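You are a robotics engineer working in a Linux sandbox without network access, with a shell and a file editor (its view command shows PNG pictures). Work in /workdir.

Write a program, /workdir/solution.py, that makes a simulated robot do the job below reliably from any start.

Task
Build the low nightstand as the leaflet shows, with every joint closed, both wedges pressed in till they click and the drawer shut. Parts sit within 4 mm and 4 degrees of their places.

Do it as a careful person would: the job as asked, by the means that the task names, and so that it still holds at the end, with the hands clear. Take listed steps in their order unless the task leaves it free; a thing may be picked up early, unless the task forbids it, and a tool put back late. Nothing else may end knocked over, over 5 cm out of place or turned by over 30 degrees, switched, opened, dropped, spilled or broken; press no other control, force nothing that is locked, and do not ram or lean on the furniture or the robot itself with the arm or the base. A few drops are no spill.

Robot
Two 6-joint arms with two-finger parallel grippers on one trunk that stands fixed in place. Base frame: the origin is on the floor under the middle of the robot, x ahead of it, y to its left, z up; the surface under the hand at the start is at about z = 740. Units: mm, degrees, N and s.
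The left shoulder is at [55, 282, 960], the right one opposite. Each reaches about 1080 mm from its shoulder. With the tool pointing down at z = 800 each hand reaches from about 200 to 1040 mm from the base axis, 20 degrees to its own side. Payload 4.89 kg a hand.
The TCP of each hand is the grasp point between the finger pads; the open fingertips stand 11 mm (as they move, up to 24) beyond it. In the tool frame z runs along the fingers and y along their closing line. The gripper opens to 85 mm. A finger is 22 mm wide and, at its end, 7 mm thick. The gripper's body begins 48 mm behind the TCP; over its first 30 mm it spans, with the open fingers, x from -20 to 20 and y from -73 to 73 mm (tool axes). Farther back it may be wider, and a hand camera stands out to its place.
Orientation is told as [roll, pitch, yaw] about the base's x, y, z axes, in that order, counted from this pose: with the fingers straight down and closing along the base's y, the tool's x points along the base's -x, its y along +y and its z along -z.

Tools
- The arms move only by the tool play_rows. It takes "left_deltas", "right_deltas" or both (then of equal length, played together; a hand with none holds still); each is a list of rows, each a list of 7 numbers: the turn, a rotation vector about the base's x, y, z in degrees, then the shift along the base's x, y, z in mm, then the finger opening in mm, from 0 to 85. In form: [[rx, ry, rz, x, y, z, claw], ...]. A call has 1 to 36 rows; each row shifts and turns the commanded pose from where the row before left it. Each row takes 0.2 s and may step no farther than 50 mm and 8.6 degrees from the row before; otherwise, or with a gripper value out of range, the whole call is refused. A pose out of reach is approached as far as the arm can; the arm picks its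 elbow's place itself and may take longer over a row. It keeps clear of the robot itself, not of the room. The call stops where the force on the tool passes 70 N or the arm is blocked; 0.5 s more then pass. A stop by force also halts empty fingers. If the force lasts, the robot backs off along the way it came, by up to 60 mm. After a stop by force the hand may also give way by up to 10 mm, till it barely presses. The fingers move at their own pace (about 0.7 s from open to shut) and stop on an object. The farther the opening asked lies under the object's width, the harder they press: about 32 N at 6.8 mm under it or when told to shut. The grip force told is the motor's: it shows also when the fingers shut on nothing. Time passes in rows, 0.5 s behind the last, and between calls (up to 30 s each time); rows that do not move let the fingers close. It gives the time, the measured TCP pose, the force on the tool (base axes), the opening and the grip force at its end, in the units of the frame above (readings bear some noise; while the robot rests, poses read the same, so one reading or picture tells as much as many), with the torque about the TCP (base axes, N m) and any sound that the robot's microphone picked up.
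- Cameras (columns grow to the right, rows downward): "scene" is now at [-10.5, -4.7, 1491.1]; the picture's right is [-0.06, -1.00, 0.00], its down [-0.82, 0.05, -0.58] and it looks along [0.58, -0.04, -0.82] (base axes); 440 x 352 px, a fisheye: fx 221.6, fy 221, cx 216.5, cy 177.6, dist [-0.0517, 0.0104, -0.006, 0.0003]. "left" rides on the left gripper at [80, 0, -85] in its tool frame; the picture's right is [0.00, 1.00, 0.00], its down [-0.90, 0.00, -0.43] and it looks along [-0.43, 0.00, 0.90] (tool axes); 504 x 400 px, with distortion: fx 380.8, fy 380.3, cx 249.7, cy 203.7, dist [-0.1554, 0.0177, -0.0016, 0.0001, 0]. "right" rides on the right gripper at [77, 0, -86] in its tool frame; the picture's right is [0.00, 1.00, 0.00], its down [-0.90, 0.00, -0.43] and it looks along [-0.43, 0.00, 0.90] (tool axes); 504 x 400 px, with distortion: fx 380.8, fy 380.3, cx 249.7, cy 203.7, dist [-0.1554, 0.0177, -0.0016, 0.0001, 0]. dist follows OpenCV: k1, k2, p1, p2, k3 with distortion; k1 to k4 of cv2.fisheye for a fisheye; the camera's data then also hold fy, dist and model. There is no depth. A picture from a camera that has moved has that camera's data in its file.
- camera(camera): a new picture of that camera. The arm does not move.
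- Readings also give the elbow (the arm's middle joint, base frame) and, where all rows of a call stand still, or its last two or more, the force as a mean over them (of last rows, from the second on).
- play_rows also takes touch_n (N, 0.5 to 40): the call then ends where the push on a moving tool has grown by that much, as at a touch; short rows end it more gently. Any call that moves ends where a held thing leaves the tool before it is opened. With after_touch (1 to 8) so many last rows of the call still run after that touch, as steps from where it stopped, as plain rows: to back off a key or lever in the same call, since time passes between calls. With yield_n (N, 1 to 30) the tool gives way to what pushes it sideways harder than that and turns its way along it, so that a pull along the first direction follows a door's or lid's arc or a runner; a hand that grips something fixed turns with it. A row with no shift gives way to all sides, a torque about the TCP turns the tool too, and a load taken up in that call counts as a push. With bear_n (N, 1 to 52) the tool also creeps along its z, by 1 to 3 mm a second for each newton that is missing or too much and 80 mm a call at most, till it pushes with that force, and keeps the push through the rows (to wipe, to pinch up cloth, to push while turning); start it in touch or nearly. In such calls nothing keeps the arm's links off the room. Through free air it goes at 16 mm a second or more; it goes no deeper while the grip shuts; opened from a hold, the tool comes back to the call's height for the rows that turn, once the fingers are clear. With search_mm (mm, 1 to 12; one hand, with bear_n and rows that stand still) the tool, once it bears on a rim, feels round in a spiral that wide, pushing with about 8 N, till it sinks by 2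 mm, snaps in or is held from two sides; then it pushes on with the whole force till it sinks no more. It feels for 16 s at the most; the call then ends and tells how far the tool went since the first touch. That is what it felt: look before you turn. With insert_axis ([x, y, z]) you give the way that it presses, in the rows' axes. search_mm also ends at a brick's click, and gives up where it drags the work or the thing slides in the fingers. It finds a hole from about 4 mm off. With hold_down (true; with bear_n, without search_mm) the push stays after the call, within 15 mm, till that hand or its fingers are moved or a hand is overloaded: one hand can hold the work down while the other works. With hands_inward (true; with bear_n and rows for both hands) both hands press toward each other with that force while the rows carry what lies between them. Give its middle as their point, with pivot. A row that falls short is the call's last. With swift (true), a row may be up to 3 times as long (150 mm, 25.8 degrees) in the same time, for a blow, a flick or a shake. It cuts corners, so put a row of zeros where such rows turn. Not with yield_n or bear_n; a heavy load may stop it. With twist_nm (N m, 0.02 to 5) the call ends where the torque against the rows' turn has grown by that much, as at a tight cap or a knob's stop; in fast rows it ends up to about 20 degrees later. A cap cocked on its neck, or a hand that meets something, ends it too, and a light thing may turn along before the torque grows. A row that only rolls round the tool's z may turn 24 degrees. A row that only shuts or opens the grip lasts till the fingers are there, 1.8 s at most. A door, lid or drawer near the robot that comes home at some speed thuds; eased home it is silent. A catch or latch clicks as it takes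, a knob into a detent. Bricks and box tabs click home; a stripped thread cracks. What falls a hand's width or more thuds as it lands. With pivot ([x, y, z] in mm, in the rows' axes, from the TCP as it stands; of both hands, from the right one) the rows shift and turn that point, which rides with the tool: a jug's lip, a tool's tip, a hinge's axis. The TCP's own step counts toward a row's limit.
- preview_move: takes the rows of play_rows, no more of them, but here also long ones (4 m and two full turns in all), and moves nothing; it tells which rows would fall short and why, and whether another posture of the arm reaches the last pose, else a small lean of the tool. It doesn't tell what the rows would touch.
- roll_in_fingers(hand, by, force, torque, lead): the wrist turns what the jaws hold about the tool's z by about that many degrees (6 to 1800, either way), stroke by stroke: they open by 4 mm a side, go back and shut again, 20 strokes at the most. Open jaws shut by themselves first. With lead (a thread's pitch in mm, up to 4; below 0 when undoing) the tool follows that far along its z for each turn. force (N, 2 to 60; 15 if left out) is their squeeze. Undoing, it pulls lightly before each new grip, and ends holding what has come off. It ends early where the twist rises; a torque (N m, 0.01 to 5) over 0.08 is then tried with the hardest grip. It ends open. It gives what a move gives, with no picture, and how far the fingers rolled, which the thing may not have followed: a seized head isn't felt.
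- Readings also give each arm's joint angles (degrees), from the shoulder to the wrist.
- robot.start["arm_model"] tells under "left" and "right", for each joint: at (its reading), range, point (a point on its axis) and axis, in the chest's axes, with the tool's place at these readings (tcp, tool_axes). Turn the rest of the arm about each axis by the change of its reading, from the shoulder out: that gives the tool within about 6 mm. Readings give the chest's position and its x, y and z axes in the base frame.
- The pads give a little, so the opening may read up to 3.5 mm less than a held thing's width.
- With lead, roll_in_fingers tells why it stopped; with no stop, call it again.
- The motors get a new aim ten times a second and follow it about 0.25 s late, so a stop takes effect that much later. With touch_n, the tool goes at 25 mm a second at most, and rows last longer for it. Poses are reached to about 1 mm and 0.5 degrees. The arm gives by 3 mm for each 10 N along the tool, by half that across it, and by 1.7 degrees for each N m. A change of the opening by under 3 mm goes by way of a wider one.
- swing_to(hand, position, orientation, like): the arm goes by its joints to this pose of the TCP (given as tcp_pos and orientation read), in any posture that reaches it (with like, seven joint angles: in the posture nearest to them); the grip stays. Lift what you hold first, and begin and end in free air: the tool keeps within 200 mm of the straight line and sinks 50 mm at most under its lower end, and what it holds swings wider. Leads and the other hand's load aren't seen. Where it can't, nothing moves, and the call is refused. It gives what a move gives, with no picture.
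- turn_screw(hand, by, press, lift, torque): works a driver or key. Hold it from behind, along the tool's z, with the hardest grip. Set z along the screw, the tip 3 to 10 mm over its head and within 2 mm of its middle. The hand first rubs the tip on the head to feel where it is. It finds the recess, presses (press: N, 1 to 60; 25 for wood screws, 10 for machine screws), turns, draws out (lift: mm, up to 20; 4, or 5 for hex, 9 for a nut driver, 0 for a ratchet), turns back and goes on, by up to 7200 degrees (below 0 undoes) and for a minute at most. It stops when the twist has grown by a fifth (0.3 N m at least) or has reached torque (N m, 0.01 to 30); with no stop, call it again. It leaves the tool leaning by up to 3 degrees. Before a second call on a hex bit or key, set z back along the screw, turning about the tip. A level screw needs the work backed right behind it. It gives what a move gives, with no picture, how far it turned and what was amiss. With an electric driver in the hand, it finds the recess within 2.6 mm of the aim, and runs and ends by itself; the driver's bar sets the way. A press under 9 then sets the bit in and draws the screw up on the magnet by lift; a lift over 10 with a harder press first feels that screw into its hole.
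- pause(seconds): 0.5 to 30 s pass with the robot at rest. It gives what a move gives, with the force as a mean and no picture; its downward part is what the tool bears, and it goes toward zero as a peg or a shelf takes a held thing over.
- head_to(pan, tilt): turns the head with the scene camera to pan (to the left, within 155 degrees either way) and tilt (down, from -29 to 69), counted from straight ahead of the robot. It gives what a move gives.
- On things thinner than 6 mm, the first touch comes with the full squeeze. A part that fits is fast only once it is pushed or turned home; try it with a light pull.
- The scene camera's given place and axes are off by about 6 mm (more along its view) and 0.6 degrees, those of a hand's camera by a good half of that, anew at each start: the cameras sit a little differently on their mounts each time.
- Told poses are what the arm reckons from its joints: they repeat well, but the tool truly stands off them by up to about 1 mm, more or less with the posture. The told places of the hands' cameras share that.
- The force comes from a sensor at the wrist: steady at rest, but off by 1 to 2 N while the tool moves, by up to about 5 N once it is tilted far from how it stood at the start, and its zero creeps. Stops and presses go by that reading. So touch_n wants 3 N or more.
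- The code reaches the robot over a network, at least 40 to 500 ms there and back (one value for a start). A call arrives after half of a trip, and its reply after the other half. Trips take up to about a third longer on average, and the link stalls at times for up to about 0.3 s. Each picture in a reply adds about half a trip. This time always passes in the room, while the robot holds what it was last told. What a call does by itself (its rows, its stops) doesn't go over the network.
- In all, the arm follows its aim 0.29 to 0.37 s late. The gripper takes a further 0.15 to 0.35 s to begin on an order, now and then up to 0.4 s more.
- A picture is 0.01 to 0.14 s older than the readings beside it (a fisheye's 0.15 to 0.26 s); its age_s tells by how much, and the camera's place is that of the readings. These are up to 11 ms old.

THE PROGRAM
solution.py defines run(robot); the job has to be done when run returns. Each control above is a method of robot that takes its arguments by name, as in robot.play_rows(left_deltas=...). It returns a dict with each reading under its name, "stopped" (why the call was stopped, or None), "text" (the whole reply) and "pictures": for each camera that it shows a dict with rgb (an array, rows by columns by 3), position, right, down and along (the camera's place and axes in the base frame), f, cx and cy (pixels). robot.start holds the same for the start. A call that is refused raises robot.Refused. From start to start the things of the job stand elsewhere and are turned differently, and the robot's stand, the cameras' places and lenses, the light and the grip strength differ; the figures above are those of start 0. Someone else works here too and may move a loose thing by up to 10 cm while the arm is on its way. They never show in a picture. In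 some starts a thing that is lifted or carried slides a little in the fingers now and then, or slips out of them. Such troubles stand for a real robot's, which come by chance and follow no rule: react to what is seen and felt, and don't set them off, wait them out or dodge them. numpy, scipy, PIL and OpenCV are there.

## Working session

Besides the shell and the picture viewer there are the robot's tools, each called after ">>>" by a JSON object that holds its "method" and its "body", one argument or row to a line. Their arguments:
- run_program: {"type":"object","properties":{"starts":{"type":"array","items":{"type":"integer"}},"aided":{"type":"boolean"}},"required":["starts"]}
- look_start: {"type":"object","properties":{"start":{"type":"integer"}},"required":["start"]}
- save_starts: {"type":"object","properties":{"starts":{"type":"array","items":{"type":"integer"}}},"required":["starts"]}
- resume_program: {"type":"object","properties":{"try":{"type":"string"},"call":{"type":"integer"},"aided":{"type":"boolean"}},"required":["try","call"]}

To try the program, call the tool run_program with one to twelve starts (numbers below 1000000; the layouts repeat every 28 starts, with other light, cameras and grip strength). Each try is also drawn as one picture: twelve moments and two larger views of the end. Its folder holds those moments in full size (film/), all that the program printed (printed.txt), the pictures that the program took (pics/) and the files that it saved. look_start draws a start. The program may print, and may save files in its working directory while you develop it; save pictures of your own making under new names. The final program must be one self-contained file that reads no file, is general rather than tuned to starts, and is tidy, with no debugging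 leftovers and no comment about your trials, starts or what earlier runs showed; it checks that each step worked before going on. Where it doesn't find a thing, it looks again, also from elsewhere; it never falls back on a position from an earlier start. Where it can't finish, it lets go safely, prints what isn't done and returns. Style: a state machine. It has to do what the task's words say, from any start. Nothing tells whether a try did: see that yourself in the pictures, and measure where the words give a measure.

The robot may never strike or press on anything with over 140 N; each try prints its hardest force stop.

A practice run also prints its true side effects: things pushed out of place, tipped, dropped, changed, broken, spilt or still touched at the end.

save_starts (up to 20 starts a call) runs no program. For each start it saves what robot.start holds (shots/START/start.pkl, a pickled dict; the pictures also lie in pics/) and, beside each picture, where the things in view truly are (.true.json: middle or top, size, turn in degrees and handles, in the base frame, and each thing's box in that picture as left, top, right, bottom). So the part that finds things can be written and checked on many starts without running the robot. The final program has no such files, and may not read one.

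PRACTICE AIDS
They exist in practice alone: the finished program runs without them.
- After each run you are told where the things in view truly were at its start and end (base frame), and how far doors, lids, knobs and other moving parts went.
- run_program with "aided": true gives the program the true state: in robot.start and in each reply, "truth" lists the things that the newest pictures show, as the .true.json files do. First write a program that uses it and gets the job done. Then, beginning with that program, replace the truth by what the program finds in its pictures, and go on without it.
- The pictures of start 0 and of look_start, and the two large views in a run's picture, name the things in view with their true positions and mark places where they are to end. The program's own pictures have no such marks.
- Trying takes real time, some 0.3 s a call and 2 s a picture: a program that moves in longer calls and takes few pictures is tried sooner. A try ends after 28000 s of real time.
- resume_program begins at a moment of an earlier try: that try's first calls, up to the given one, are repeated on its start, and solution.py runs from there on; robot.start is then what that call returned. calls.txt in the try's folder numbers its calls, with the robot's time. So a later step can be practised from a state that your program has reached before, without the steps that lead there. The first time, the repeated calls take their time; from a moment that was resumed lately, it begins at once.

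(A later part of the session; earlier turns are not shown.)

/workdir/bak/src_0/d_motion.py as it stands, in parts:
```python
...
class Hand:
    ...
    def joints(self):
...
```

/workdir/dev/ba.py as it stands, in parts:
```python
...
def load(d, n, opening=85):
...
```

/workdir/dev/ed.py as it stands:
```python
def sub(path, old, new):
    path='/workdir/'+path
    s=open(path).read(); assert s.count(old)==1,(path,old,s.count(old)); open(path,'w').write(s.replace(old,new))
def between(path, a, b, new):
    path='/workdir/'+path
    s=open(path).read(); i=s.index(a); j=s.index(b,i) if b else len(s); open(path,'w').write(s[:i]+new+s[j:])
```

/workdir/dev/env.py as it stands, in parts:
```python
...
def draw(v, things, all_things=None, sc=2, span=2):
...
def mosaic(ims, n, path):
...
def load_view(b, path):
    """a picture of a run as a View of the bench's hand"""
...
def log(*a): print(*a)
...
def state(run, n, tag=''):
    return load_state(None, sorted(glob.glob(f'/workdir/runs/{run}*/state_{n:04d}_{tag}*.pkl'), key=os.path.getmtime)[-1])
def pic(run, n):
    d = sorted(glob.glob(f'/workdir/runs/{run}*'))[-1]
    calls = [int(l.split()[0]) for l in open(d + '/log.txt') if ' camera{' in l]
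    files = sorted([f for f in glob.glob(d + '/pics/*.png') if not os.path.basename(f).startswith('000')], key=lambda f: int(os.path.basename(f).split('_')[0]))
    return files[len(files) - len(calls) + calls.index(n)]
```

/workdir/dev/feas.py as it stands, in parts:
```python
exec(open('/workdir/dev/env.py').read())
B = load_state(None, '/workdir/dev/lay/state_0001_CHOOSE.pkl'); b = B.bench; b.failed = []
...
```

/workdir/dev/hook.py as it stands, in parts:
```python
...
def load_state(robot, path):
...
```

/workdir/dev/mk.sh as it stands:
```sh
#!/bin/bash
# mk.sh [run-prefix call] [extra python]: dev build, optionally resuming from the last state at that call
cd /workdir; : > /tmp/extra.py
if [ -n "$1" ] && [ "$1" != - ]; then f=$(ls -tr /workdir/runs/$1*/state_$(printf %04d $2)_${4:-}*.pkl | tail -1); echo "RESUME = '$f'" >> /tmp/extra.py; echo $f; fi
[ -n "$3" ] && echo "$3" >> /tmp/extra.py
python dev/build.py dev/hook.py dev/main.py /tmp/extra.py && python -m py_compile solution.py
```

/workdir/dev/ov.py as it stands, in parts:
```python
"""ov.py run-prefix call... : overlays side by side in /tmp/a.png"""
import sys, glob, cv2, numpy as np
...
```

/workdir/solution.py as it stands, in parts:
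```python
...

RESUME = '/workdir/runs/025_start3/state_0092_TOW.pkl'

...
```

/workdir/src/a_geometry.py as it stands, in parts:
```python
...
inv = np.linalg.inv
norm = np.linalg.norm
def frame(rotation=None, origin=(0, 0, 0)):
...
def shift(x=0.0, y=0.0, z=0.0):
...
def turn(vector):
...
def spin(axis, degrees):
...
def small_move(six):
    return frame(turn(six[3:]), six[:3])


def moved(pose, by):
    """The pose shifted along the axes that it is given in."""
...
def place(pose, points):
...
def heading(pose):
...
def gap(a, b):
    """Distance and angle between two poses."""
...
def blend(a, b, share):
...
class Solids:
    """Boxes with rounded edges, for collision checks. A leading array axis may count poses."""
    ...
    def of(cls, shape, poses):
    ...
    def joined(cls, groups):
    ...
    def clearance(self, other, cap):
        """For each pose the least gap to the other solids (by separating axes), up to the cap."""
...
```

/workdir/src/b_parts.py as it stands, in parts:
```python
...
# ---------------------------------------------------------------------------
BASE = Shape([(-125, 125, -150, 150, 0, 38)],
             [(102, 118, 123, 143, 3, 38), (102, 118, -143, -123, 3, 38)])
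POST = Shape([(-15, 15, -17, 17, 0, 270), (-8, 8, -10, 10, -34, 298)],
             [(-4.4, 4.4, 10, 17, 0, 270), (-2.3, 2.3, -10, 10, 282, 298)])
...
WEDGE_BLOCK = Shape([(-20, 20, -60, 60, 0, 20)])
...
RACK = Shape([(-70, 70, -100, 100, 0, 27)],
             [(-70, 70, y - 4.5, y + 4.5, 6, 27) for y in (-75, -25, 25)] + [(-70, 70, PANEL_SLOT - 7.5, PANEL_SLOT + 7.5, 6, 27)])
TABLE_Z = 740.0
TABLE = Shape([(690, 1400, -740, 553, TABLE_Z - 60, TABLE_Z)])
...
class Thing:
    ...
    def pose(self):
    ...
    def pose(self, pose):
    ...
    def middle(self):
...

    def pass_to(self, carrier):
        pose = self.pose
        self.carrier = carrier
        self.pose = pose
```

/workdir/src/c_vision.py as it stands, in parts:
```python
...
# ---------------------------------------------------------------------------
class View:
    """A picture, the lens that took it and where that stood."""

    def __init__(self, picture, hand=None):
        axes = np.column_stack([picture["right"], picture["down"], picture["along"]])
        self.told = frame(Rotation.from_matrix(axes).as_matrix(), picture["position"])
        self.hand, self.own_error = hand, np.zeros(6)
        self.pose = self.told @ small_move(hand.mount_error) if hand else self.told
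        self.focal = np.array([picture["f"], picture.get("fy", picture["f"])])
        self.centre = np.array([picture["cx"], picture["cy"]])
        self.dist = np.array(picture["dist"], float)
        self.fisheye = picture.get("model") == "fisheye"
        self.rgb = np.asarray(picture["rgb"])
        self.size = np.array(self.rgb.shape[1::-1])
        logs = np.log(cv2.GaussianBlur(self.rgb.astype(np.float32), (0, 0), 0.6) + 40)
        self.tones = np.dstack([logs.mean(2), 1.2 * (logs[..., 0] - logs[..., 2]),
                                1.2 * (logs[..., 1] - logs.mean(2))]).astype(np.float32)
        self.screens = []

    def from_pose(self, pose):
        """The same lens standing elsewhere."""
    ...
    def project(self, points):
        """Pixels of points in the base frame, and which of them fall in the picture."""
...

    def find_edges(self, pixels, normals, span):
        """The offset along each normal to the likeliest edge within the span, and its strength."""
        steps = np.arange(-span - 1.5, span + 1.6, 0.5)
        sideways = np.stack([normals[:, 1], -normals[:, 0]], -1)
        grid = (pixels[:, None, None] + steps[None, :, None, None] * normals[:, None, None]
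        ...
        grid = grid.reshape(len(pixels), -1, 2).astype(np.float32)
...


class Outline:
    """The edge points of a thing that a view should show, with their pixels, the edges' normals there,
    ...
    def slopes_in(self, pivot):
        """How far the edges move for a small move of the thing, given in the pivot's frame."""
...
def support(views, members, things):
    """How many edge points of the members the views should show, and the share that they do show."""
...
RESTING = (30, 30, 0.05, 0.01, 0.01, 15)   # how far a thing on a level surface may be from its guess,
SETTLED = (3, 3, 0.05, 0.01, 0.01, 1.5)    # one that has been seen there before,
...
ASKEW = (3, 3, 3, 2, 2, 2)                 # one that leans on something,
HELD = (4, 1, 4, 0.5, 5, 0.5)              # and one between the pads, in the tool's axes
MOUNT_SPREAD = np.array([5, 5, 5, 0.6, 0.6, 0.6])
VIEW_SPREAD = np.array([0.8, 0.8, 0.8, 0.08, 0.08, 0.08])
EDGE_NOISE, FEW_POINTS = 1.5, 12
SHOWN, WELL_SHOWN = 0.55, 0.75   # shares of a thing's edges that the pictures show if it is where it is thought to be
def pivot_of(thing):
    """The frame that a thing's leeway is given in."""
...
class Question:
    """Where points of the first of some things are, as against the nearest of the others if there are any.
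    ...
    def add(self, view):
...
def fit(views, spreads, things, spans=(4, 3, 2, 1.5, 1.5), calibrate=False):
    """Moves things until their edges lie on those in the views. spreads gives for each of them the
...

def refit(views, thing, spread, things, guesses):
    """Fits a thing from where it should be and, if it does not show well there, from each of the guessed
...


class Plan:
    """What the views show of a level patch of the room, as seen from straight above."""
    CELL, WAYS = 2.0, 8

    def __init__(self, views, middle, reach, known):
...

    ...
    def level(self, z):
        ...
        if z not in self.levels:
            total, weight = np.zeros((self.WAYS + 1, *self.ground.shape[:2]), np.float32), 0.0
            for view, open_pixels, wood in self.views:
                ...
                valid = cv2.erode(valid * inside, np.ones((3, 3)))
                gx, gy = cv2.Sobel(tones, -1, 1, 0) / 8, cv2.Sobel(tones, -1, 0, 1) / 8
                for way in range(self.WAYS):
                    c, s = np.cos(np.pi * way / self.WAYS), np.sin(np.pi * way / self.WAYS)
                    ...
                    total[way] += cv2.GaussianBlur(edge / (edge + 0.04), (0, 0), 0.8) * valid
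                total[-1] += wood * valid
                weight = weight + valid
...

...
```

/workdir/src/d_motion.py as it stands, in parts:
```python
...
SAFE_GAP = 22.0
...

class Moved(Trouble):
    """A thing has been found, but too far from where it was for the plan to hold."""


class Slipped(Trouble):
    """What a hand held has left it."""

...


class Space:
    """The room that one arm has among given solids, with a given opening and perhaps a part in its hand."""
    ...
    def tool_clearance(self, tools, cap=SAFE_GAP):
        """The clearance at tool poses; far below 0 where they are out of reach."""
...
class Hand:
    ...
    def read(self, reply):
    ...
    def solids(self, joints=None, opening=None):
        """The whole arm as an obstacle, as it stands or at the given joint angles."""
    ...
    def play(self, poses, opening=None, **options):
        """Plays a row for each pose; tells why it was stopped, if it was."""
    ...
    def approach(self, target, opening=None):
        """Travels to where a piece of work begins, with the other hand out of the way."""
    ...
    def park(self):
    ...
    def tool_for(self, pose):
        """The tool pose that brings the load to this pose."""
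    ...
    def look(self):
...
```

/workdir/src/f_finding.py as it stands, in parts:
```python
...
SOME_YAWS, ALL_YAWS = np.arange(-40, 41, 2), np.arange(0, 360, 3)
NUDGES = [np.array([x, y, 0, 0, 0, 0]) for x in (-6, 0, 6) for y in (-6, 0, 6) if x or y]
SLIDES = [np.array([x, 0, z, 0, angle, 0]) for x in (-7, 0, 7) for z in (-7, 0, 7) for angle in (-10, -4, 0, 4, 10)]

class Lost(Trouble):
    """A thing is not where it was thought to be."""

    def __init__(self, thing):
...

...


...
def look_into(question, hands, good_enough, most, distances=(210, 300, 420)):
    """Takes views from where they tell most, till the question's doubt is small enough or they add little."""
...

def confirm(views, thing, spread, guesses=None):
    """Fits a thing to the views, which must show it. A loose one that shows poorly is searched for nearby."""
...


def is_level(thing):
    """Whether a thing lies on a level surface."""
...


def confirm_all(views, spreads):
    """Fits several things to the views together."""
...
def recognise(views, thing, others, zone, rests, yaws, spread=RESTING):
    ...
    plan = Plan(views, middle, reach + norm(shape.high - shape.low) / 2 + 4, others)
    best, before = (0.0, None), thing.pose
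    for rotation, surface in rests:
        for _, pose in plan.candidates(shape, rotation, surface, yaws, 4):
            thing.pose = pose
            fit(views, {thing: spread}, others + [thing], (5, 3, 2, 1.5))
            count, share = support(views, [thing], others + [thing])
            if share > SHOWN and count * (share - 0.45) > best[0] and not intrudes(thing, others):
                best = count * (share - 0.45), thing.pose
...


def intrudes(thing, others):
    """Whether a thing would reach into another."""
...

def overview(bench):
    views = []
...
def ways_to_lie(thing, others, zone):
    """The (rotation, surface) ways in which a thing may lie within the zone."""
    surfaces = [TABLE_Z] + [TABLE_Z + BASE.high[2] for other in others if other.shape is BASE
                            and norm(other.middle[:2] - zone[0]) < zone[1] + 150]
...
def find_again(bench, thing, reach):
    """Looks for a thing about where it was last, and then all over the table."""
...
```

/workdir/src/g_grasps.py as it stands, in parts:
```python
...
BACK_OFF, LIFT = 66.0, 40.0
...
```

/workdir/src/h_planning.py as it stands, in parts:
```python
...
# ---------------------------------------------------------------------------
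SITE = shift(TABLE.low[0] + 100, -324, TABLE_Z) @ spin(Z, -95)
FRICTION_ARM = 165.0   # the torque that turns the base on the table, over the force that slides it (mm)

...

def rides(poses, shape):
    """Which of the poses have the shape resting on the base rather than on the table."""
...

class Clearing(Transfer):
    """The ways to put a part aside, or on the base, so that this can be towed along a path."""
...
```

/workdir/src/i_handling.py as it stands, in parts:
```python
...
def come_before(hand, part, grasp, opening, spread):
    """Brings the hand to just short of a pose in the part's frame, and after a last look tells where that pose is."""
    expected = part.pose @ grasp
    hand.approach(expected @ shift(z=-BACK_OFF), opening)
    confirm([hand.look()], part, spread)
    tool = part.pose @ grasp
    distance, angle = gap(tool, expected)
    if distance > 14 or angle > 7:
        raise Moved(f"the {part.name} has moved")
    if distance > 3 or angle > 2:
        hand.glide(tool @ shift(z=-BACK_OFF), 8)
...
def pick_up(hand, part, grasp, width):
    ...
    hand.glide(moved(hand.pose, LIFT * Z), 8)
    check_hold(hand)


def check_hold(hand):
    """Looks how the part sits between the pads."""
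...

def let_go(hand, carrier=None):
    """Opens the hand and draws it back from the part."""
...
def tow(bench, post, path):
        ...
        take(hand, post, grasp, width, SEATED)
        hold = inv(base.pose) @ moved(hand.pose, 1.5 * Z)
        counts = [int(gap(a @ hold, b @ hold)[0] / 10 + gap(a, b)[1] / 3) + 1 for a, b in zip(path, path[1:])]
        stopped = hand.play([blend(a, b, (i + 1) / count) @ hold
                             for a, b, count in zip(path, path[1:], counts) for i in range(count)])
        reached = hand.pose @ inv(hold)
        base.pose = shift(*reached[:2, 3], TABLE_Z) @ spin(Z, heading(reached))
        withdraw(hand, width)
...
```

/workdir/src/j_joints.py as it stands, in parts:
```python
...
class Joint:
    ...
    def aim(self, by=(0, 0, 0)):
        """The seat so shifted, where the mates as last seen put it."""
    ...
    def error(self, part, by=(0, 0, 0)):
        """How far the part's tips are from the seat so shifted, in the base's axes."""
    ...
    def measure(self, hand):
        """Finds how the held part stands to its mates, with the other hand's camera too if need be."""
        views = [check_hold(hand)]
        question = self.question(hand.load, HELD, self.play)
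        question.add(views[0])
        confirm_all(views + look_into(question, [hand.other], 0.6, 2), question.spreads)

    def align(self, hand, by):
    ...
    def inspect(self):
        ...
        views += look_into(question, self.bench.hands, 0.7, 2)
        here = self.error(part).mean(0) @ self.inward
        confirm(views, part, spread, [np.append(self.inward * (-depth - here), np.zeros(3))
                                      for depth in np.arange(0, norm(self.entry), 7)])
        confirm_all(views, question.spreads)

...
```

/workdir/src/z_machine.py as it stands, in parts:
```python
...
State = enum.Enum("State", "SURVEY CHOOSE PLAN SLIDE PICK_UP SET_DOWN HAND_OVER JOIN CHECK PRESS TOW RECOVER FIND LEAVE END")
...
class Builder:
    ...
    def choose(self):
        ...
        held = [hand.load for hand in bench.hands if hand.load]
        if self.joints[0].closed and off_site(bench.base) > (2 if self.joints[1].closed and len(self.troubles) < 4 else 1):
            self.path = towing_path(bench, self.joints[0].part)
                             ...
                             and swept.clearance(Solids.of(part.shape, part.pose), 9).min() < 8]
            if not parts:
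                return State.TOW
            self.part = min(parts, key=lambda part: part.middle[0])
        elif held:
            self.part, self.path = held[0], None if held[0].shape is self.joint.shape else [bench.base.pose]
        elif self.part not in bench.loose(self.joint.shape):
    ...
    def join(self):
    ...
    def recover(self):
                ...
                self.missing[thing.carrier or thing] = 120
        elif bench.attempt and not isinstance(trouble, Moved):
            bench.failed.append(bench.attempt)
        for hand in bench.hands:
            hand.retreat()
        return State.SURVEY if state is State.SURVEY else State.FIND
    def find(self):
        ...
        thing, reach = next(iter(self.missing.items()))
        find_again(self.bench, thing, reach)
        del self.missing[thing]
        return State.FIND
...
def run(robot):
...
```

```bash
cd /workdir; cat > /tmp/e.py <<'E'
exec(open('/workdir/dev/ed.py').read())
sub('src/a_geometry.py', """             [(102, 118, 123, 143, 3, 38), (102, 118, -143, -123, 3, 38)])""",
 """             [(102, 118, 123, 143, 3, 38), (102, 118, -143, -123, 3, 38), (-95, 125, -116, 116, 0, 16)])""") if 'BASE = Shape' in open('src/a_geometry.py').read() else sub('src/b_parts.py', """             [(102, 118, 123, 143, 3, 38), (102, 118, -143, -123, 3, 38)])""",
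 """             [(102, 118, 123, 143, 3, 38), (102, 118, -143, -123, 3, 38), (-95, 125, -116, 116, 0, 16)])""")
sub('src/c_vision.py', '''class View:
    """A picture, the lens''', '''WAYS = 8   # the directions of edges that are told apart


def edge_strengths(tones):
    """For each of the directions, how strongly each pixel shows an edge that runs so."""
    gx, gy = cv2.Sobel(tones, -1, 1, 0) / 8, cv2.Sobel(tones, -1, 0, 1) / 8
    xx, xy, yy = (gx * gx).sum(2), (gx * gy).sum(2), (gy * gy).sum(2)
    angles = np.arange(WAYS, dtype=np.float32)[:, None, None] * np.float32(2 * np.pi / WAYS)
    mean, swing = (xx + yy) / 2 + 1e-8, (xx - yy) / 2 * np.cos(angles) + xy * np.sin(angles)
    return np.maximum(np.sqrt(np.abs(mean - swing)) - np.sqrt(np.abs(mean + swing)), 0)


def way_of(directions):
    return np.round(np.arctan2(directions[:, 1], directions[:, 0]) / np.pi * WAYS).astype(int) % WAYS


class View:
    """A picture, the lens''')
between('src/c_vision.py', 'def refit(', 'class Plan:', '''def likely_moves(views, thing, reach, things):
    """The few moves within the reach, in the frame of the thing's pivot, that lay its outline best on edges."""
    pivot, random, outlines = pivot_of(thing), np.random.default_rng(0), [Outline(view, thing, things) for view in views]
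    slopes = np.vstack([outline.slopes_in(pivot) for outline in outlines])
    if len(slopes) < FEW_POINTS:
        return []
    some, reach = slice(None, None, len(slopes) // 150 + 1), np.maximum(reach, 0.01)
    moves = random.uniform(-1, 1, (4000, 2, 3)) * random.uniform(0, 1, (4000, 2, 3))
    moves = (moves @ thing.pose[:3, :3].T @ pivot[:3, :3]).reshape(-1, 6) * reach
    strengths = [edge_strengths(view.tones) for view in views]
    for blur, kept in ((9, 60), (5, 50), (3, 30), (2, 3)):
        scores, rotations = -0.02 * norm(moves / reach, axis=1), turn(moves[:, 3:]).swapaxes(1, 2)
        for view, outline, strength in zip(views, outlines, strengths):
            maps = np.array([cv2.blur(cv2.dilate(edges / (edges + 0.02), np.ones((blur, blur))), (blur, blur))
                             for edges in strength])
            points = place(inv(pivot), outline.points[some]) @ rotations + moves[:, None, :3]
            pixels, inside = view.project(place(pivot, points))
            columns, rows = np.moveaxis(np.where(inside[..., None], pixels + 0.5, 0).astype(int), -1, 0)
            scores += ((maps[way_of(outline.normals[some] * (1, -1))[None] * -1 + WAYS // 2 - WAYS * 0, rows, columns] - 0.35) * inside).sum(1) / len(slopes[some])
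        metric = np.linalg.cholesky(slopes.T @ slopes / len(slopes) / max(blur, 4) ** 2 + np.diag((reach / 5) ** -2))
        moves = moves[np.argsort(-scores)]
        moves = moves[np.sort(np.unique(np.round(moves @ metric / 2), axis=0, return_index=True)[1])[:kept]]
        if blur > 2:
            moves = np.vstack([moves, (moves[:, None] + random.normal(0, blur / 14, (len(moves), 25, 6)) @ inv(metric)).reshape(-1, 6)])
    return list(moves)


def intrudes(thing, others):
    """Whether a thing would reach into another."""
    return any(Solids.of(thing.shape, thing.pose).clearance(Solids.of(other.shape, other.pose), 1)[0] < -3
               for other in others if thing not in (other, other.carrier))


def refit(views, thing, spread, things, guesses=()):
    """Fits a thing from where it should be, from the guessed small moves and from likely ones, and keeps
    the fit that shows best. Gives the count and the share of the edge points shown."""
    before, best, held = thing.pose, None, isinstance(thing.carrier, Hand)
    loose = thing.carrier is None and spread[2] < 1
    reach = np.array((90, 0, 90, 0, 25, 0) if held else (110, 110, 0, 0, 0, 25) if loose else 3 * np.array(spread))
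    for _ in range(3):
        start, pivot, former = thing.pose, pivot_of(thing), best
        for move in [np.zeros(6), *guesses] * (best is None) + likely_moves(views, thing, reach, things):
            thing.pose = pivot @ small_move(move) @ inv(pivot) @ start
            fit(views, {thing: spread}, things, (6, 4, 3, 2, 1.5))
            count, share = support(views, [thing], things)
            score = count * (share - 0.4) - gap(thing.pose, before)[0] / 12
            if best is None or score > best[0] + 0.04 * abs(best[0]) + 1 and not (loose and intrudes(thing, things)):
                best = score, thing.pose, count, share
        thing.pose = best[1]
        if best is former or gap(start, thing.pose)[0] < 6 and best[3] > SHOWN:
            break
    return best[2:]


''')
s = open('src/c_vision.py').read()
s = s.replace("""            scores += ((maps[way_of(outline.normals[some] * (1, -1))[None] * -1 + WAYS // 2 - WAYS * 0, rows, columns] - 0.35) * inside).sum(1) / len(slopes[some])
""", """            ways = way_of(outline.normals[some, ::-1] * (1, -1))
            scores += ((maps[ways, rows, columns] - 0.35) * inside).sum(1) / len(slopes[some])
""")
s = s.replace("""            moves = np.vstack([moves, (moves[:, None] + random.normal(0, blur / 14, (len(moves), 25, 6)) @ inv(metric)).reshape(-1, 6)])
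""", """            scatter = random.normal(0, 0.7, (25, len(moves), 6)) @ inv(metric)
            moves = np.vstack([moves, *(moves + scatter)])
""")
s = s.replace("    CELL, WAYS = 2.0, 8\n", "    CELL = 2.0\n").replace("self.WAYS", "WAYS")
open('src/c_vision.py', 'w').write(s)
between('src/c_vision.py', "                gx, gy = cv2.Sobel(tones, -1, 1, 0) / 8, cv2.Sobel(tones, -1, 0, 1) / 8\n                for way", "                total[-1] += wood", '''                for way, edges in enumerate(edge_strengths(tones)):
                    total[way] += cv2.GaussianBlur(edges / (edges + 0.04), (0, 0), 0.8) * valid
''')
sub('src/c_vision.py', """            ways = np.round(np.arctan2(*(directions @ turned.T)[:, 1::-1].T) / np.pi * WAYS).astype(int)
""", "")
sub('src/c_vision.py', "((points, ways % WAYS, 1.0)", "((points, way_of(directions @ turned.T), 1.0)")
between('src/f_finding.py', 'NUDGES =', '\n\nclass Lost', '')
between('src/f_finding.py', 'def confirm(', 'def is_level', '''def confirm(views, thing, spread, guesses=()):
    """Fits a thing to the views, which must show it."""
    before, held = thing.pose, isinstance(thing.carrier, Hand)
    count, share = refit(views, thing, spread, views[0].hand.bench.things, guesses)
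    if share < SHOWN and count >= FEW_POINTS or count < FEW_POINTS and not held:
        thing.pose = before
        raise Lost(thing)


''')
between('src/f_finding.py', 'def intrudes(', 'def overview', '')
E
python /tmp/e.py && cat > /tmp/t.py <<'E'
exec(open('/workdir/dev/env.py').read())
def pic(run, n):
    d = sorted(glob.glob(f'/workdir/runs/{run}*'))[-1]
    calls = [int(l.split()[0]) for l in open(d + '/log.txt') if ' camera{' in l]
    files = sorted([f for f in glob.glob(d + '/pics/*.png') if not os.path.basename(f).startswith('000')], key=lambda f: int(os.path.basename(f).split('_')[0]))
    return files[len(files) - len(calls) + calls.index(n)]
def trial(B, thing, calls, run, spread, pose=None):
    b = B.bench; views = [load_view(b, pic(run, n)) for n in calls]
    if pose is not None: thing.pose = pose
    before = thing.pose; t0 = time.time(); out = refit(views, thing, spread, b.things)
    print(run, calls, thing.name, out, (thing.pose - before)[:3, 3].round(1), 'rot', gap(before, thing.pose)[1].round(1), thing.middle.round(1), 'head %.1f' % heading(thing.pose), '%.1fs' % (time.time() - t0))
    return [draw(v, [thing], b.things, 1) for v in views]
ims = []
B = state('025_start0', 26, 'CHOOSE'); p = min([t for t in B.bench.things if t.shape is POST], key=lambda t: abs(t.middle[1])); P0 = p.pose
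ims += trial(B, p, [28], '025_start0', SETTLED)
ims += trial(B, p, [32], '025_start0', SETTLED, P0)
B = state('025_start3', 92, 'TOW'); b = B.bench
for t in b.loose(POST): t.pass_to(b.base)
ims += trial(B, b.base, [102, 104], '027', RESTING, shift(890, -288, 740) @ spin(Z, -22.8))
ims += trial(B, b.base, [125, 127], '027', RESTING, shift(816, -310, 740) @ spin(Z, -86.5))
mosaic(ims, 3, '/tmp/a.png')
E
python /tmp/t.py
```

```text
025_start0 [28] post (189, np.float64(0.9835467025857958)) [-0.9  0.6  0. ] rot 0.0 [ 921.1 -309.8  755. ] head 161.4 0.7s
025_start0 [32] post (191, np.float64(0.1468857138938866)) [-0.1 -1.1 -0. ] rot 0.3 [ 921.9 -310.8  755. ] head 161.9 0.9s
027 [102, 104] base (551, np.float64(0.8736337579018174)) [8.6 4.3 0. ] rot 2.1 [ 898.6 -283.7  759. ] head -24.9 3.9s
027 [125, 127] base (562, np.float64(0.7710660477599327)) [-5.  7. -0.] rot 3.6 [ 811. -303.  759.] head -82.9 3.5s
```

```bash
cd /workdir; sed -i '/^ims = \[\]/,$d' /tmp/t.py; cp /tmp/t.py /tmp/tb.py; cat >> /tmp/t.py <<'E'
B = state('025_start0', 26, 'CHOOSE'); b = B.bench; p = min([t for t in B.bench.things if t.shape is POST], key=lambda t: abs(t.middle[1])); P0 = p.pose
v = load_view(b, pic('025_start0', 32))
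t0=time.time(); ms = likely_moves([v], p, np.array((110,110,0,0,0,25)), b.things); print(ms, time.time()-t0)
for m in ms + [np.array([-88,6,0,0,0,0.])]:
    p.pose = P0; pv = pivot_of(p); p.pose = pv @ small_move(m) @ inv(pv) @ P0
    fit([v], {p: SETTLED}, b.things, (6,4,3,2,1.5)); print(m, support([v],[p],b.things), intrudes(p, b.things), p.middle)
import cProfile, pstats
cProfile.run('refit([v], p, SETTLED, b.things)', '/tmp/prof'); pstats.Stats('/tmp/prof').sort_stats('cumtime').print_stats(12)
E
python /tmp/t.py | cut -c1-170 | grep -v '^$'
```

```text
[array([-16.71, -70.4 ,  -0.  ,   0.  ,  -0.  ,   1.75]), array([-16.41, -70.19,  -0.  ,  -0.  ,   0.  ,   1.66]), array([-15.64, -69.8 ,  -0.  ,  -0.  ,   0.  ,   1.74])
[-16.71 -70.4   -0.     0.    -0.     1.75] (248, np.float64(0.6468317527105731)) True [ 906.37 -381.24  755.01]
[-16.41 -70.19  -0.    -0.     0.     1.66] (248, np.float64(0.6455126489938458)) True [ 906.47 -381.23  755.01]
[-15.64 -69.8   -0.    -0.     0.     1.74] (248, np.float64(0.5527983212748795)) True [ 907.27 -381.02  755.01]
[-88.   6.   0.   0.   0.   0.] (144, np.float64(0.9821353284433909)) False [ 833.29 -303.86  755.02]
Wed Dec 23 17:13:53 2026    /tmp/prof
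         79719 function calls in 0.479 seconds
   Ordered by: cumulative time
   List reduced from 180 to 12 due to restriction <12>
   ncalls  tottime  percall  cumtime  percall filename:lineno(function)
        1    0.000    0.000    0.479    0.479 {built-in method builtins.exec}
        1    0.000    0.000    0.479    0.479 <string>:1(<module>)
        1    0.001    0.001    0.479    0.479 /workdir/src/c_vision.py:268(refit)
        1    0.050    0.050    0.264    0.264 /workdir/src/c_vision.py:233(likely_moves)
       24    0.001    0.000    0.204    0.008 /workdir/src/c_vision.py:127(__init__)
       25    0.002    0.000    0.194    0.008 /workdir/src/c_vision.py:107(__init__)
        4    0.002    0.000    0.180    0.045 /workdir/src/c_vision.py:197(fit)
       25    0.006    0.000    0.133    0.005 /workdir/src/c_vision.py:67(sees)
      154    0.094    0.001    0.129    0.001 /workdir/src/c_vision.py:47(project)
     2470    0.118    0.000    0.118    0.000 {method 'reduce' of 'numpy.ufunc' objects}
      375    0.043    0.000    0.113    0.000 /workdir/src/a_geometry.py:188(hides)
       25    0.018    0.001    0.043    0.002 /workdir/src/a_geometry.py:170(edge_points)
```

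```bash
cd /workdir; cat > /tmp/e.py <<'E'
exec(open('/workdir/dev/ed.py').read())
between('src/c_vision.py', 'def likely_moves(', 'class Plan:', '''def likely_poses(views, thing, reach, things):
    """The few poses within the reach (in the axes of the thing's pivot) that lay its outline best on edges."""
    pivot, random, outlines = pivot_of(thing), np.random.default_rng(0), [Outline(view, thing, things) for view in views]
    slopes = np.vstack([outline.slopes_in(pivot) for outline in outlines])
    if len(slopes) < FEW_POINTS:
        return []
    some, reach = slice(None, None, len(slopes) // 150 + 1), np.maximum(reach, 0.01)
    moves = random.uniform(-1, 1, (4000, 2, 3)) * random.uniform(0, 1, (4000, 2, 3))
    moves = (moves @ thing.pose[:3, :3].T @ pivot[:3, :3]).reshape(-1, 6) * reach
    for blur, kept in ((9, 40), (5, 25), (3, 3)):
        shifts, scores = pivot @ small_move(moves) @ inv(pivot), -0.03 * norm(moves / reach, axis=1)
        for view, outline in zip(views, outlines):
            pixels, inside = view.project(outline.points[some] @ shifts[:, :3, :3].swapaxes(1, 2) + shifts[:, None, :3, 3])
            columns, rows = np.moveaxis(np.where(inside[..., None], pixels + 0.5, 0).astype(int), -1, 0)
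            shown = view.edge_maps(blur)[way_of(outline.normals[some, ::-1] * (1, -1)), rows, columns] / 255
            scores += ((shown - 0.35) * inside).sum(1) / len(slopes[some])
        order = np.argsort(-scores)[:900]
        if thing.carrier is None:
            order = order[~intrudes(thing, things, shifts[order] @ thing.pose, 1 + blur)]
        metric = np.linalg.cholesky(slopes.T @ slopes / len(slopes) / blur ** 2 + np.diag((reach / 8) ** -2))
        best = []
        while len(order) and len(best) < kept:
            best.append(order[0])
            order = order[norm((moves[order] - moves[order[0]]) @ metric, axis=1) > 8 / blur]
        if not best:
            return []
        moves = np.vstack([moves[best], *(moves[best] + random.normal(0, 0.6, (40, len(best), 6)) @ inv(metric))])
    return list(shifts[best] @ thing.pose)


def intrudes(thing, things, poses=None, depth=3):
    """For each of the poses, or else for its own, whether a thing would reach so far into another."""
    others = [Solids.of(other.shape, other.pose) for other in things if thing not in (other, other.carrier)]
    poses = thing.pose[None] if poses is None else poses
    if not others:
        return np.zeros(len(poses), bool)
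    return Solids.of(thing.shape, poses).clearance(Solids.joined(others), 1) < -depth


def refit(views, thing, spread, things, guesses=()):
    """Fits a thing from where it should be, from the guessed poses and from likely ones, and keeps
    the fit that shows best. Gives the count and the share of the edge points shown."""
    before, best, held = thing.pose, None, isinstance(thing.carrier, Hand)
    loose = thing.carrier is None and spread[2] < 1
    reach = np.array((90, 0, 90, 0, 25, 0) if held else (110, 110, 0, 0, 0, 25) if loose else 3 * np.array(spread))
    tried = []
    for _ in range(3):
        start = thing.pose
        for pose in [before, *guesses, *likely_poses(views, thing, reach, things)]:
            corners = place(pose, thing.shape.corners)
            if all(np.abs(corners - other).max() > 2 for other in tried):
                thing.pose = pose
                fit(views, {thing: spread}, things, (6, 4, 3, 2, 1.5))
                tried += [corners, thing.corners]
                count, share = support(views, [thing], things)
                score = count * (share - 0.4) - gap(thing.pose, before)[0] / 12
                if best is None or score > best[0] + 0.04 * abs(best[0]) + 1 and not (loose and intrudes(thing, things)):
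                    best = score, thing.pose, count, share
        thing.pose = best[1]
        if gap(start, thing.pose)[0] < 6:
            break
    return best[2:]


''')
sub('src/c_vision.py', '''        self.screens = []

    def from_pose''', '''        self.screens, self.maps = [], {}

    def from_pose''')
sub('src/c_vision.py', '''    def find_edges(self''', '''    def edge_maps(self, blur):
        """For each direction a picture of how well an edge that runs so shows within so many pixels."""
        if blur not in self.maps:
            self.maps[blur] = np.array([cv2.blur(cv2.dilate((255 * edges / (edges + 0.02)).astype(np.uint8),
                                                            np.ones((blur, blur))), (blur, blur))
                                        for edges in edge_strengths(self.tones)])
        return self.maps[blur]

    def find_edges(self''')
sub('src/a_geometry.py', '''    return frame(turn(six[3:]), six[:3])
''', '''    """The frame, or frames, for a shift and a turn vector."""
    out = np.zeros(six.shape[:-1] + (4, 4))
    out[..., :3, :3], out[..., :3, 3], out[..., 3, 3] = turn(six[..., 3:]), six[..., :3], 1
    return out
''')
sub('src/j_joints.py', '''        here = self.error(part).mean(0) @ self.inward
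        confirm(views, part, spread, [np.append(self.inward * (-depth - here), np.zeros(3))
                                      for depth in np.arange(0, norm(self.entry), 7)])
''', '''        confirm(views, part, spread, [self.aim(-depth * self.inward) for depth in np.arange(0, norm(self.entry), 14)])
''')
E
python /tmp/e.py; cp /tmp/tb.py /tmp/t.py; cat >> /tmp/t.py <<'E'
ims = []
B = state('025_start0', 26, 'CHOOSE'); p = min([t for t in B.bench.things if t.shape is POST], key=lambda t: abs(t.middle[1])); P0 = p.pose
ims += trial(B, p, [28], '025_start0', SETTLED)
ims += trial(B, p, [32], '025_start0', SETTLED, P0)
B = state('025_start0', 44, 'CHOOSE'); p = min([t for t in B.bench.things if t.shape is POST], key=lambda t: abs(t.middle[1])); P0 = p.pose
ims += trial(B, p, [44], '025_start0', SETTLED)
ims += trial(B, p, [46], '025_start0', SETTLED, P0)
B = state('025_start3', 92, 'TOW'); b = B.bench
for t in b.loose(POST): t.pass_to(b.base)
ims += trial(B, b.base, [102, 104], '027', RESTING, shift(890, -288, 740) @ spin(Z, -22.8))
ims += trial(B, b.base, [125, 127], '027', RESTING, shift(816, -310, 740) @ spin(Z, -86.5))
mosaic(ims, 4, '/tmp/a.png')
E
python /tmp/t.py
```

```text
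025_start0 [28] post (189, np.float64(0.9835467025857958)) [-0.9  0.6  0. ] rot 0.0 [ 921.1 -309.8  755. ] head 161.4 1.3s
025_start0 [32] post (144, np.float64(0.9824866813269545)) [-88.8   6.3   0. ] rot 0.1 [ 833.2 -303.9  755. ] head 15.5 2.1s
025_start0 [44] post (150, np.float64(0.6844647321982472)) [ 0. -0. -0.] rot 0.0 [ 912.6 -188.3  793. ] head 36.2 0.6s
025_start0 [46] post (128, np.float64(0.9219536098400495)) [-69.4 -44.1   0. ] rot 0.1 [ 843.3 -232.5  793. ] head -20.4 1.0s
027 [102, 104] base (546, np.float64(0.8840281263872266)) [ 8.5  4.1 -0. ] rot 2.1 [ 898.5 -283.9  759. ] head -24.9 3.9s
027 [125, 127] base (562, np.float64(0.7727287585711364)) [-5.  7.  0.] rot 3.6 [ 811. -303.  759.] head -82.9 2.2s
```

```bash
cd /workdir; cat > /tmp/e.py <<'E'
exec(open('/workdir/dev/ed.py').read())
sub('src/c_vision.py', "score = count * (share - 0.4) - gap(thing.pose, before)[0] / 12", "score = count * (share - 0.5) - thing.strayed(before) / 25")
sub('src/c_vision.py', "        if gap(start, thing.pose)[0] < 6:\n", "        if thing.strayed(start) < 8:\n")
sub('src/b_parts.py' if 'def pass_to' in open('src/b_parts.py').read() else 'src/a_geometry.py', '''    def pass_to(self''', '''    def strayed(self, pose):
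        """How far the corner has moved that has moved most since the thing had this pose."""
        return norm(self.corners - place(pose, self.shape.corners), axis=1).max()

    def pass_to(self''')
between('src/d_motion.py', 'class Moved(', 'class Slipped', '')
sub('src/f_finding.py', '''    surfaces = [TABLE_Z] +''', '''    if thing.shape is BASE:
        return [(np.eye(3), TABLE_Z)]
    surfaces = [TABLE_Z] +''')
sub('src/f_finding.py', '''            fit(views, {thing: spread}, others + [thing], (5, 3, 2, 1.5))
            count, share = support(views, [thing], others + [thing])
''', '''            fit(views, {thing: spread}, things, (5, 3, 2, 1.5))
            count, share = support(views, [thing], things)
''')
sub('src/f_finding.py', '''    best, before = (0.0, None), thing.pose
    for rotation''', '''    best, before = (0.0, None), thing.pose
    things = others + [thing] + [other for other in views[0].hand.bench.things if other.carrier is thing]
    for rotation''')
sub('src/i_handling.py', '''    expected = part.pose @ grasp
    hand.approach(expected @ shift(z=-BACK_OFF), opening)
    confirm([hand.look()], part, spread)
    tool = part.pose @ grasp
    distance, angle = gap(tool, expected)
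    if distance > 14 or angle > 7:
        raise Moved(f"the {part.name} has moved")
''', '''    before = part.pose
    hand.approach(before @ grasp @ shift(z=-BACK_OFF), opening)
    confirm([hand.look()], part, spread)
    tool = part.pose @ grasp
    distance, angle = gap(tool, before @ grasp)
    if distance > 14 or angle > 7:
        part.pose = before
        raise Lost(part)
''')
between('src/i_handling.py', '    check_hold(hand)\n\n\ndef check_hold', 'def let_go', '''    check_hold(hand, True)


def check_hold(hand, doubted=False):
    """Looks how the part sits between the pads. The other hand's camera helps if the part shows poorly,
    or if its place is doubted and this hand's camera cannot settle that."""
    part, things, views, before = hand.load, hand.bench.things, [hand.look()], hand.load.pose
    question = Question({part: UNSURE}, things, place(part.pose, [part.shape.low, part.shape.high]), np.eye(3) / 6)
    if refit(views, part, HELD, things)[1] > 0.65 and part.strayed(before) < 25:
        if not doubted:
            return views
        question.add(views[0])
    part.pose = before
    views += look_into(question, [hand.other], 1, 1, (330, 450, 600))
    confirm(views, part, HELD)
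    return views


''')
sub('src/c_vision.py', '''HELD = (4, 1, 4, 0.5, 5, 0.5)              # and one between the pads, in the tool's axes
''', '''HELD = (4, 1, 4, 0.5, 5, 0.5)              # one between the pads, in the tool's axes,
UNSURE = (40, 1, 40, 0.5, 10, 0.5)         # and one that may have been moved just before they shut
''')
sub('src/j_joints.py', '''        views = [check_hold(hand)]
        question = self.question(hand.load, HELD, self.play)
        question.add(views[0])
        confirm_all(views + look_into(question, [hand.other], 0.6, 2), question.spreads)
''', '''        part, views = hand.load, check_hold(hand)
        question = self.question(part, HELD, self.play)
        for view in views:
            question.add(view)
        views += look_into(question, [hand.other], 0.6, 2)
        confirm(views, part, HELD)
        confirm_all(views, question.spreads)
        tools = [hand.tool_for(self.aim(by)) for by in np.linspace(self.entry, self.way[0], 8)]
        beside = Space(hand.arm, hand.other.solids(), 85, part)
        if beside.tool_clearance(tools + [tools[-1] @ shift(z=-BACK_OFF)]).min() < SAFE_GAP:
            hand.other.park()
''')
# towing
between('src/h_planning.py', 'SITE = shift(', 'def rides(', '''POST_SITE = shift(TABLE.low[0] + 192, -305, TABLE_Z) @ spin(Z, -24)   # for the second post
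SITE = shift(TABLE.low[0] + 128, -315, TABLE_Z) @ spin(Z, -87)        # for all that follows
RAIL = [(x, y, 0) for x in (0, 110) for y in (-116, 116)]             # points of the base that must stay on the table
FRICTION_ARM = 165.0   # the torque that turns the base on the table, over the force that slides it (mm)


def off_site(post, site):
    """How far the base with this post is from a site, as a share of what the work there allows."""
    distance, angle = gap(post.pose, site @ post.local)
    return max(distance / 8, gap(post.carrier.pose, site)[1] / 3.5)


def towing_torques(poses, post):
    """For each step between poses of the base its length, and the torque on the post over the sliding force (mm)."""
    steps = np.diff([(*pose[:2, 3], np.radians(heading(pose)) * FRICTION_ARM) for pose in poses], axis=0)
    levers, lengths = (poses[1:, :3, :3] + poses[:-1, :3, :3]) @ post.local[:3, 3] / 2, norm(steps, axis=1) + 0.1
    return lengths, (FRICTION_ARM * steps[:, 2] - levers[:, 0] * steps[:, 1] + levers[:, 1] * steps[:, 0]) / lengths


def towing_path(bench, post, start, site):
    """Poses of the base on a short and free way to a site, with little torque on the post."""
    ends = np.array([(*pose[:2, 3], heading(pose)) for pose in (start, site)])
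    fixed = Solids.joined([Solids.of(thing.shape, thing.pose) for thing in bench.things if thing.shape in (RACK, WEDGE_BLOCK)])

    def poses_of(inner):
        return np.array([shift(x, y, TABLE_Z) @ spin(Z, angle) for x, y, angle in [ends[0], *inner.reshape(-1, 3), ends[1]]])

    def misfits(inner):
        poses = poses_of(inner)
        lengths, torques = towing_torques(poses, post)
        gaps = Solids.of(BASE, poses).clearance(fixed, 22)
        overhangs = [TABLE.low[0] + 15 - place(pose, RAIL)[:, 0].min() for pose in poses]
        return np.concatenate([torques * np.sqrt(lengths) / 600, lengths / 30, (22 - gaps) / 4, np.clip(overhangs, 0, None) / 3])

    return list(poses_of(least_squares(misfits, np.linspace(*ends, 10)[1:-1].ravel(), max_nfev=40).x))


''')
sub('src/i_handling.py', '''        hold = inv(base.pose) @ moved(hand.pose, 1.5 * Z)
        counts = [int(gap(a @ hold, b @ hold)[0] / 10 + gap(a, b)[1] / 3) + 1 for a, b in zip(path, path[1:])]
        stopped = hand.play([blend(a, b, (i + 1) / count) @ hold
                             for a, b, count in zip(path, path[1:], counts) for i in range(count)])
        reached = hand.pose @ inv(hold)
''', '''        hold = inv(post.pose) @ moved(hand.pose, 1.5 * Z)
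        twists = [post.local @ spin(Z, TOWING_GIVE * np.tanh(torque / 60)) @ hold
                  for torque in (0, *towing_torques(np.array(path), post)[1])]
        tools = [pose @ twist for pose, twist in zip(path, twists)]
        counts = [int(gap(a, b)[0] / 10 + gap(a, b)[1] / 3) + 1 for a, b in zip(tools, tools[1:])]
        stopped = hand.play([blend(a, b, (i + 1) / count) for a, b, count in zip(tools, tools[1:], counts) for i in range(count)])
        reached = hand.pose @ inv(twists[-1])
''')
sub('src/h_planning.py', 'FRICTION_ARM = 165.0 ', "TOWING_GIVE = 4.0      # degrees by which the post's joint and the hand give before the base turns\nFRICTION_ARM = 165.0 ")
between('src/z_machine.py', "        if self.joints[0].closed and off_site", "            if not parts:", '''        post, sites = self.joints[0].part, [POST_SITE] * (not self.joints[1].closed) + [SITE]
        if post and off_site(post, sites[0]) > (2 if self.joints[2].closed and len(self.troubles) < 4 else 1):
            legs = [towing_path(bench, post, start, site) for start, site in zip([bench.base.pose, *sites], sites)]
            ways = {part: legs[0] if part.shape is POST else sum(legs, []) for part in bench.loose()}
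            self.path, parts = legs[0], held or [part for part in ways if is_in_the_way(part, ways[part])]
''')
sub('src/z_machine.py', '''            self.part = min(parts, key=lambda part: part.middle[0])
''', '''            self.part = min(parts, key=lambda part: part.middle[0])
            self.path = ways[self.part]
''')
sub('src/h_planning.py', '''class Clearing(''', '''def is_in_the_way(part, path):
    """Whether the base would push the part along the path."""
    gaps = Solids.of(BASE, np.array(path)).clearance(Solids.of(part.shape, part.pose), 9)
    return not rides(part.pose, part.shape) and gaps.min() < 8


class Clearing(''')
between('src/z_machine.py', "        elif bench.attempt and not isinstance(trouble, Moved):", "        for hand in bench.hands:\n            hand.retreat", '''        elif bench.attempt:
            bench.failed.append(bench.attempt)
            if state in (State.PICK_UP, State.SLIDE) and not isinstance(trouble, NoWay) and self.part.carrier is None:
                self.missing[self.part] = 120
''')
sub('src/z_machine.py', '''        find_again(self.bench, thing, reach)
''', '''        before = thing.pose
        find_again(self.bench, thing, reach)
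        if thing.strayed(before) > 15:
            self.bench.failed = []
''')
E
python /tmp/e.py; sed -i 's/^def refit(views, thing, spread, things, guesses):/def refit(views, thing, spread, things, guesses=()):/' dev/main.py; python /tmp/t.py; cat > /tmp/paths.py <<'E'
exec(open('/workdir/dev/env.py').read())
B = load_state(None, '/workdir/runs/025_start3/state_0092_TOW.pkl'); b = B.bench; post = B.joints[0].part
def P(x,y,t): return shift(x,y,740) @ spin(Z,t)
def show(a, c):
    t0=time.time(); path = towing_path(b, post, a, c); L, tq = towing_torques(np.array(path), post)
    print('len %.0f'%L.sum(), 'tq', tq.round(), 'ymin %.0f' % min(place(p,BASE.corners)[:,1].min() for p in path), 'rail %.0f' % min(place(p,RAIL)[:,0].min() for p in path), '%.1f'%(time.time()-t0))
    print('   ', np.array([(*p[:2,3], heading(p)) for p in path]).round().astype(int).tolist())
for a in [(950,-111,5),(915,-95,10),(966,-126,-5)]: show(P(*a), POST_SITE)
show(POST_SITE, SITE); show(P(812,-304,-83), SITE)
E
python /tmp/paths.py; python dev/feas.py "[(-87,818,-315),(-84,812,-309),(-90,826,-321),(-87,824,-315)]"
```

```text
025_start0 [28] post (189, np.float64(0.9835467025857958)) [-0.9  0.6  0. ] rot 0.0 [ 921.1 -309.8  755. ] head 161.4 0.6s
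025_start0 [32] post (144, np.float64(0.9824866813269545)) [-88.8   6.3   0. ] rot 0.1 [ 833.2 -303.9  755. ] head 15.5 1.4s
025_start0 [44] post (150, np.float64(0.6844647321982472)) [ 0. -0. -0.] rot 0.0 [ 912.6 -188.3  793. ] head 36.2 0.8s
025_start0 [46] post (128, np.float64(0.9219536098400495)) [-69.4 -44.1   0. ] rot 0.1 [ 843.3 -232.5  793. ] head -20.4 1.2s
027 [102, 104] base (546, np.float64(0.8840281263872266)) [ 8.5  4.1 -0. ] rot 2.1 [ 898.5 -283.9  759. ] head -24.9 2.2s
027 [125, 127] base (562, np.float64(0.7727287585711364)) [-5.  7.  0.] rot 3.6 [ 811. -303.  759.] head -82.9 2.3s
len 225 tq [44. 44. 45. 45. 47. 52. 58. 61. 64.] ymin -493 rail 835 0.9
    [[950, -111, 5], [940, -130, 0], [932, -149, -4], [925, -170, -8], [918, -192, -12], [913, -215, -15], [906, -237, -18], [897, -259, -21], [888, -281, -23], [882, -305, -24]]
len 241 tq [-1. 31. 31. 31. 35. 39. 45. 47. 49.] ymin -493 rail 835 0.7
    [[915, -95, 10], [927, -123, 5], [923, -145, 1], [920, -168, -4], [918, -191, -7], [914, -214, -11], [907, -237, -15], [898, -259, -18], [890, -281, -22], [882, -305, -24]]
len 212 tq [60. 61. 62. 64. 67. 72. 80. 85. 90.] ymin -493 rail 835 0.7
    [[966, -126, -5], [952, -141, -9], [940, -158, -13], [929, -177, -16], [920, -197, -19], [912, -218, -21], [903, -239, -23], [894, -260, -24], [886, -282, -25], [882, -305, -24]]
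len 219 tq [-60. -63. -67. -70. -71. -72. -71. -69. -65.] ymin -545 rail 702 0.6
    [[882, -305, -24], [878, -322, -30], [871, -336, -36], [861, -347, -43], [851, -353, -50], [839, -354, -58], [830, -350, -65], [823, -341, -73], [819, -329, -80], [818, -315, -87]]
len 58 tq [-70. -67. -68. -66. -67. -67. -68. -67. -66.] ymin -466 rail 697 0.4
    [[812, -304, -83], [820, -312, -81], [819, -318, -80], [822, -314, -81], [820, -319, -82], [820, -315, -83], [820, -321, -83], [823, -317, -84], [821, -316, -85], [818, -315, -87]]
                   postL|       b1|       b2|       b3|     armL|     armR|       wL|       wR|    panel|   drawer
 -87  818 -315   - /  - |  - / 2.5|  - / 0.0|  - / 0.0|  - / 1.5| 2.0/ 1.4|  - / 1.6|  - / 1.2| 1.1/  - | 1.5/  - 
 -84  812 -309   - /  - |  - / 2.4|  - / 0.0|  - / 0.0|  - / 1.5| 2.0/ 1.4|  - / 1.6|  - / 1.2| 1.0/  - | 1.2/  - 
 -90  826 -321   - /  - |  - / 2.6|  - / 0.0|  - / 0.0|  - / 1.5| 2.7/ 1.4|  - / 1.6|  - / 1.2| 1.7/  - | 2.3/  - 
 -87  824 -315   - /  - |  - / 2.8|  - / 0.0|  - / 0.0|  - / 1.5| 2.3/ 1.4|  - / 1.6|  - / 1.2| 1.2/  - | 1.8/  - 
```

```bash
cd /workdir; sed -i 's|np.sqrt(lengths) / 600|np.sqrt(lengths) / 1500|' src/h_planning.py; python /tmp/paths.py | tail -4; cat > dev/brief.sh <<'E'
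#!/bin/bash
# brief.sh run-prefix [n] [width]: states and troubles of runs
for d in $(ls -d /workdir/runs/$1*); do echo "== $(basename $d)"; grep -E '^(##|!!|Trace|  File|[A-Za-z]*Error)|CHECKED|TOWED|FOUND|leant' $d/log.txt | sed -e "s/; the commanded pose.*//; s/the force on the tool changed by as much as was asked/TOUCH/; s/, / /g; s/^.*leant/   leant/" | awk '/^##/{ if ($4$5$6!=j) {printf "\n[%s %s %s %s]", $4,$5,($6~/^t=/?"":$6),$NF; j=$4$5$6; if ($6~/^t=/) j=$4$5 } ; next2=1; printf " %s:%s", $2, tolower($3); next} {printf "\n%s\n", $0}' | grep -v '^$' | uniq | tail -n ${2:-40} | cut -c1-${3:-200}; done
E
cat > dev/brief.py <<'E'
import sys, glob, re
n = int(sys.argv[2]) if len(sys.argv) > 2 else 40; w = int(sys.argv[3]) if len(sys.argv) > 3 else 170
for d in sorted(glob.glob(f'/workdir/runs/{sys.argv[1]}*')):
    out, joint, open_ = [], None, False
    for l in open(d + '/log.txt'):
        l = l.rstrip().replace(', ', ' ')
        m = re.match(r'## (\d+) (\w+) (.*) t=(\d+)', l)
        if m:
            if m[3] != joint or not open_: out.append(f'[{m[3]} t={m[4]}]' if m[3] != joint else '   '); joint, open_ = m[3], True
            out[-1] += f' {m[1]}:{m[2].lower()}'
        elif re.match(r'!!|Trace|  File|\w*Error|   (CHECKED|TOWED|FOUND)', l) or 'leant' in l:
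            l = re.sub(r"; the commanded pose.*", '', l).replace('the force on the tool changed by as much as was asked', 'TOUCH')
            if 'leant' in l: l = l.split()[0] + ' ' + l[l.index('leant') - 30:]
            if len(out) > 1 and l in out[-2:]: continue
            out.append(l); open_ = False
    print('==', d.split('/')[-1]); print('\n'.join(o[:w] for o in out[-n:]))
E
rm dev/brief.sh; dev/mk.sh - 0 "def until(b): return sum(j.closed for j in b.joints)>=5 or ROBOT.t>1100 or len(b.troubles)>4"
```

```text
len 195 tq [ -91.  -93.  -95.  -97.  -99. -101. -103. -105. -107.] ymin -510 rail 702 0.8
    [[882, -305, -24], [875, -309, -31], [868, -313, -38], [861, -316, -45], [853, -318, -52], [846, -319, -59], [838, -319, -66], [831, -319, -73], [824, -317, -80], [818, -315, -87]]
len 36 tq [-123. -113. -115. -115. -114. -111. -111. -111.  -77.] ymin -460 rail 697 0.5
    [[812, -304, -83], [820, -313, -82], [820, -315, -82], [820, -314, -83], [821, -316, -82], [820, -317, -83], [820, -316, -84], [821, -316, -85], [821, -315, -86], [818, -315, -87]]
```

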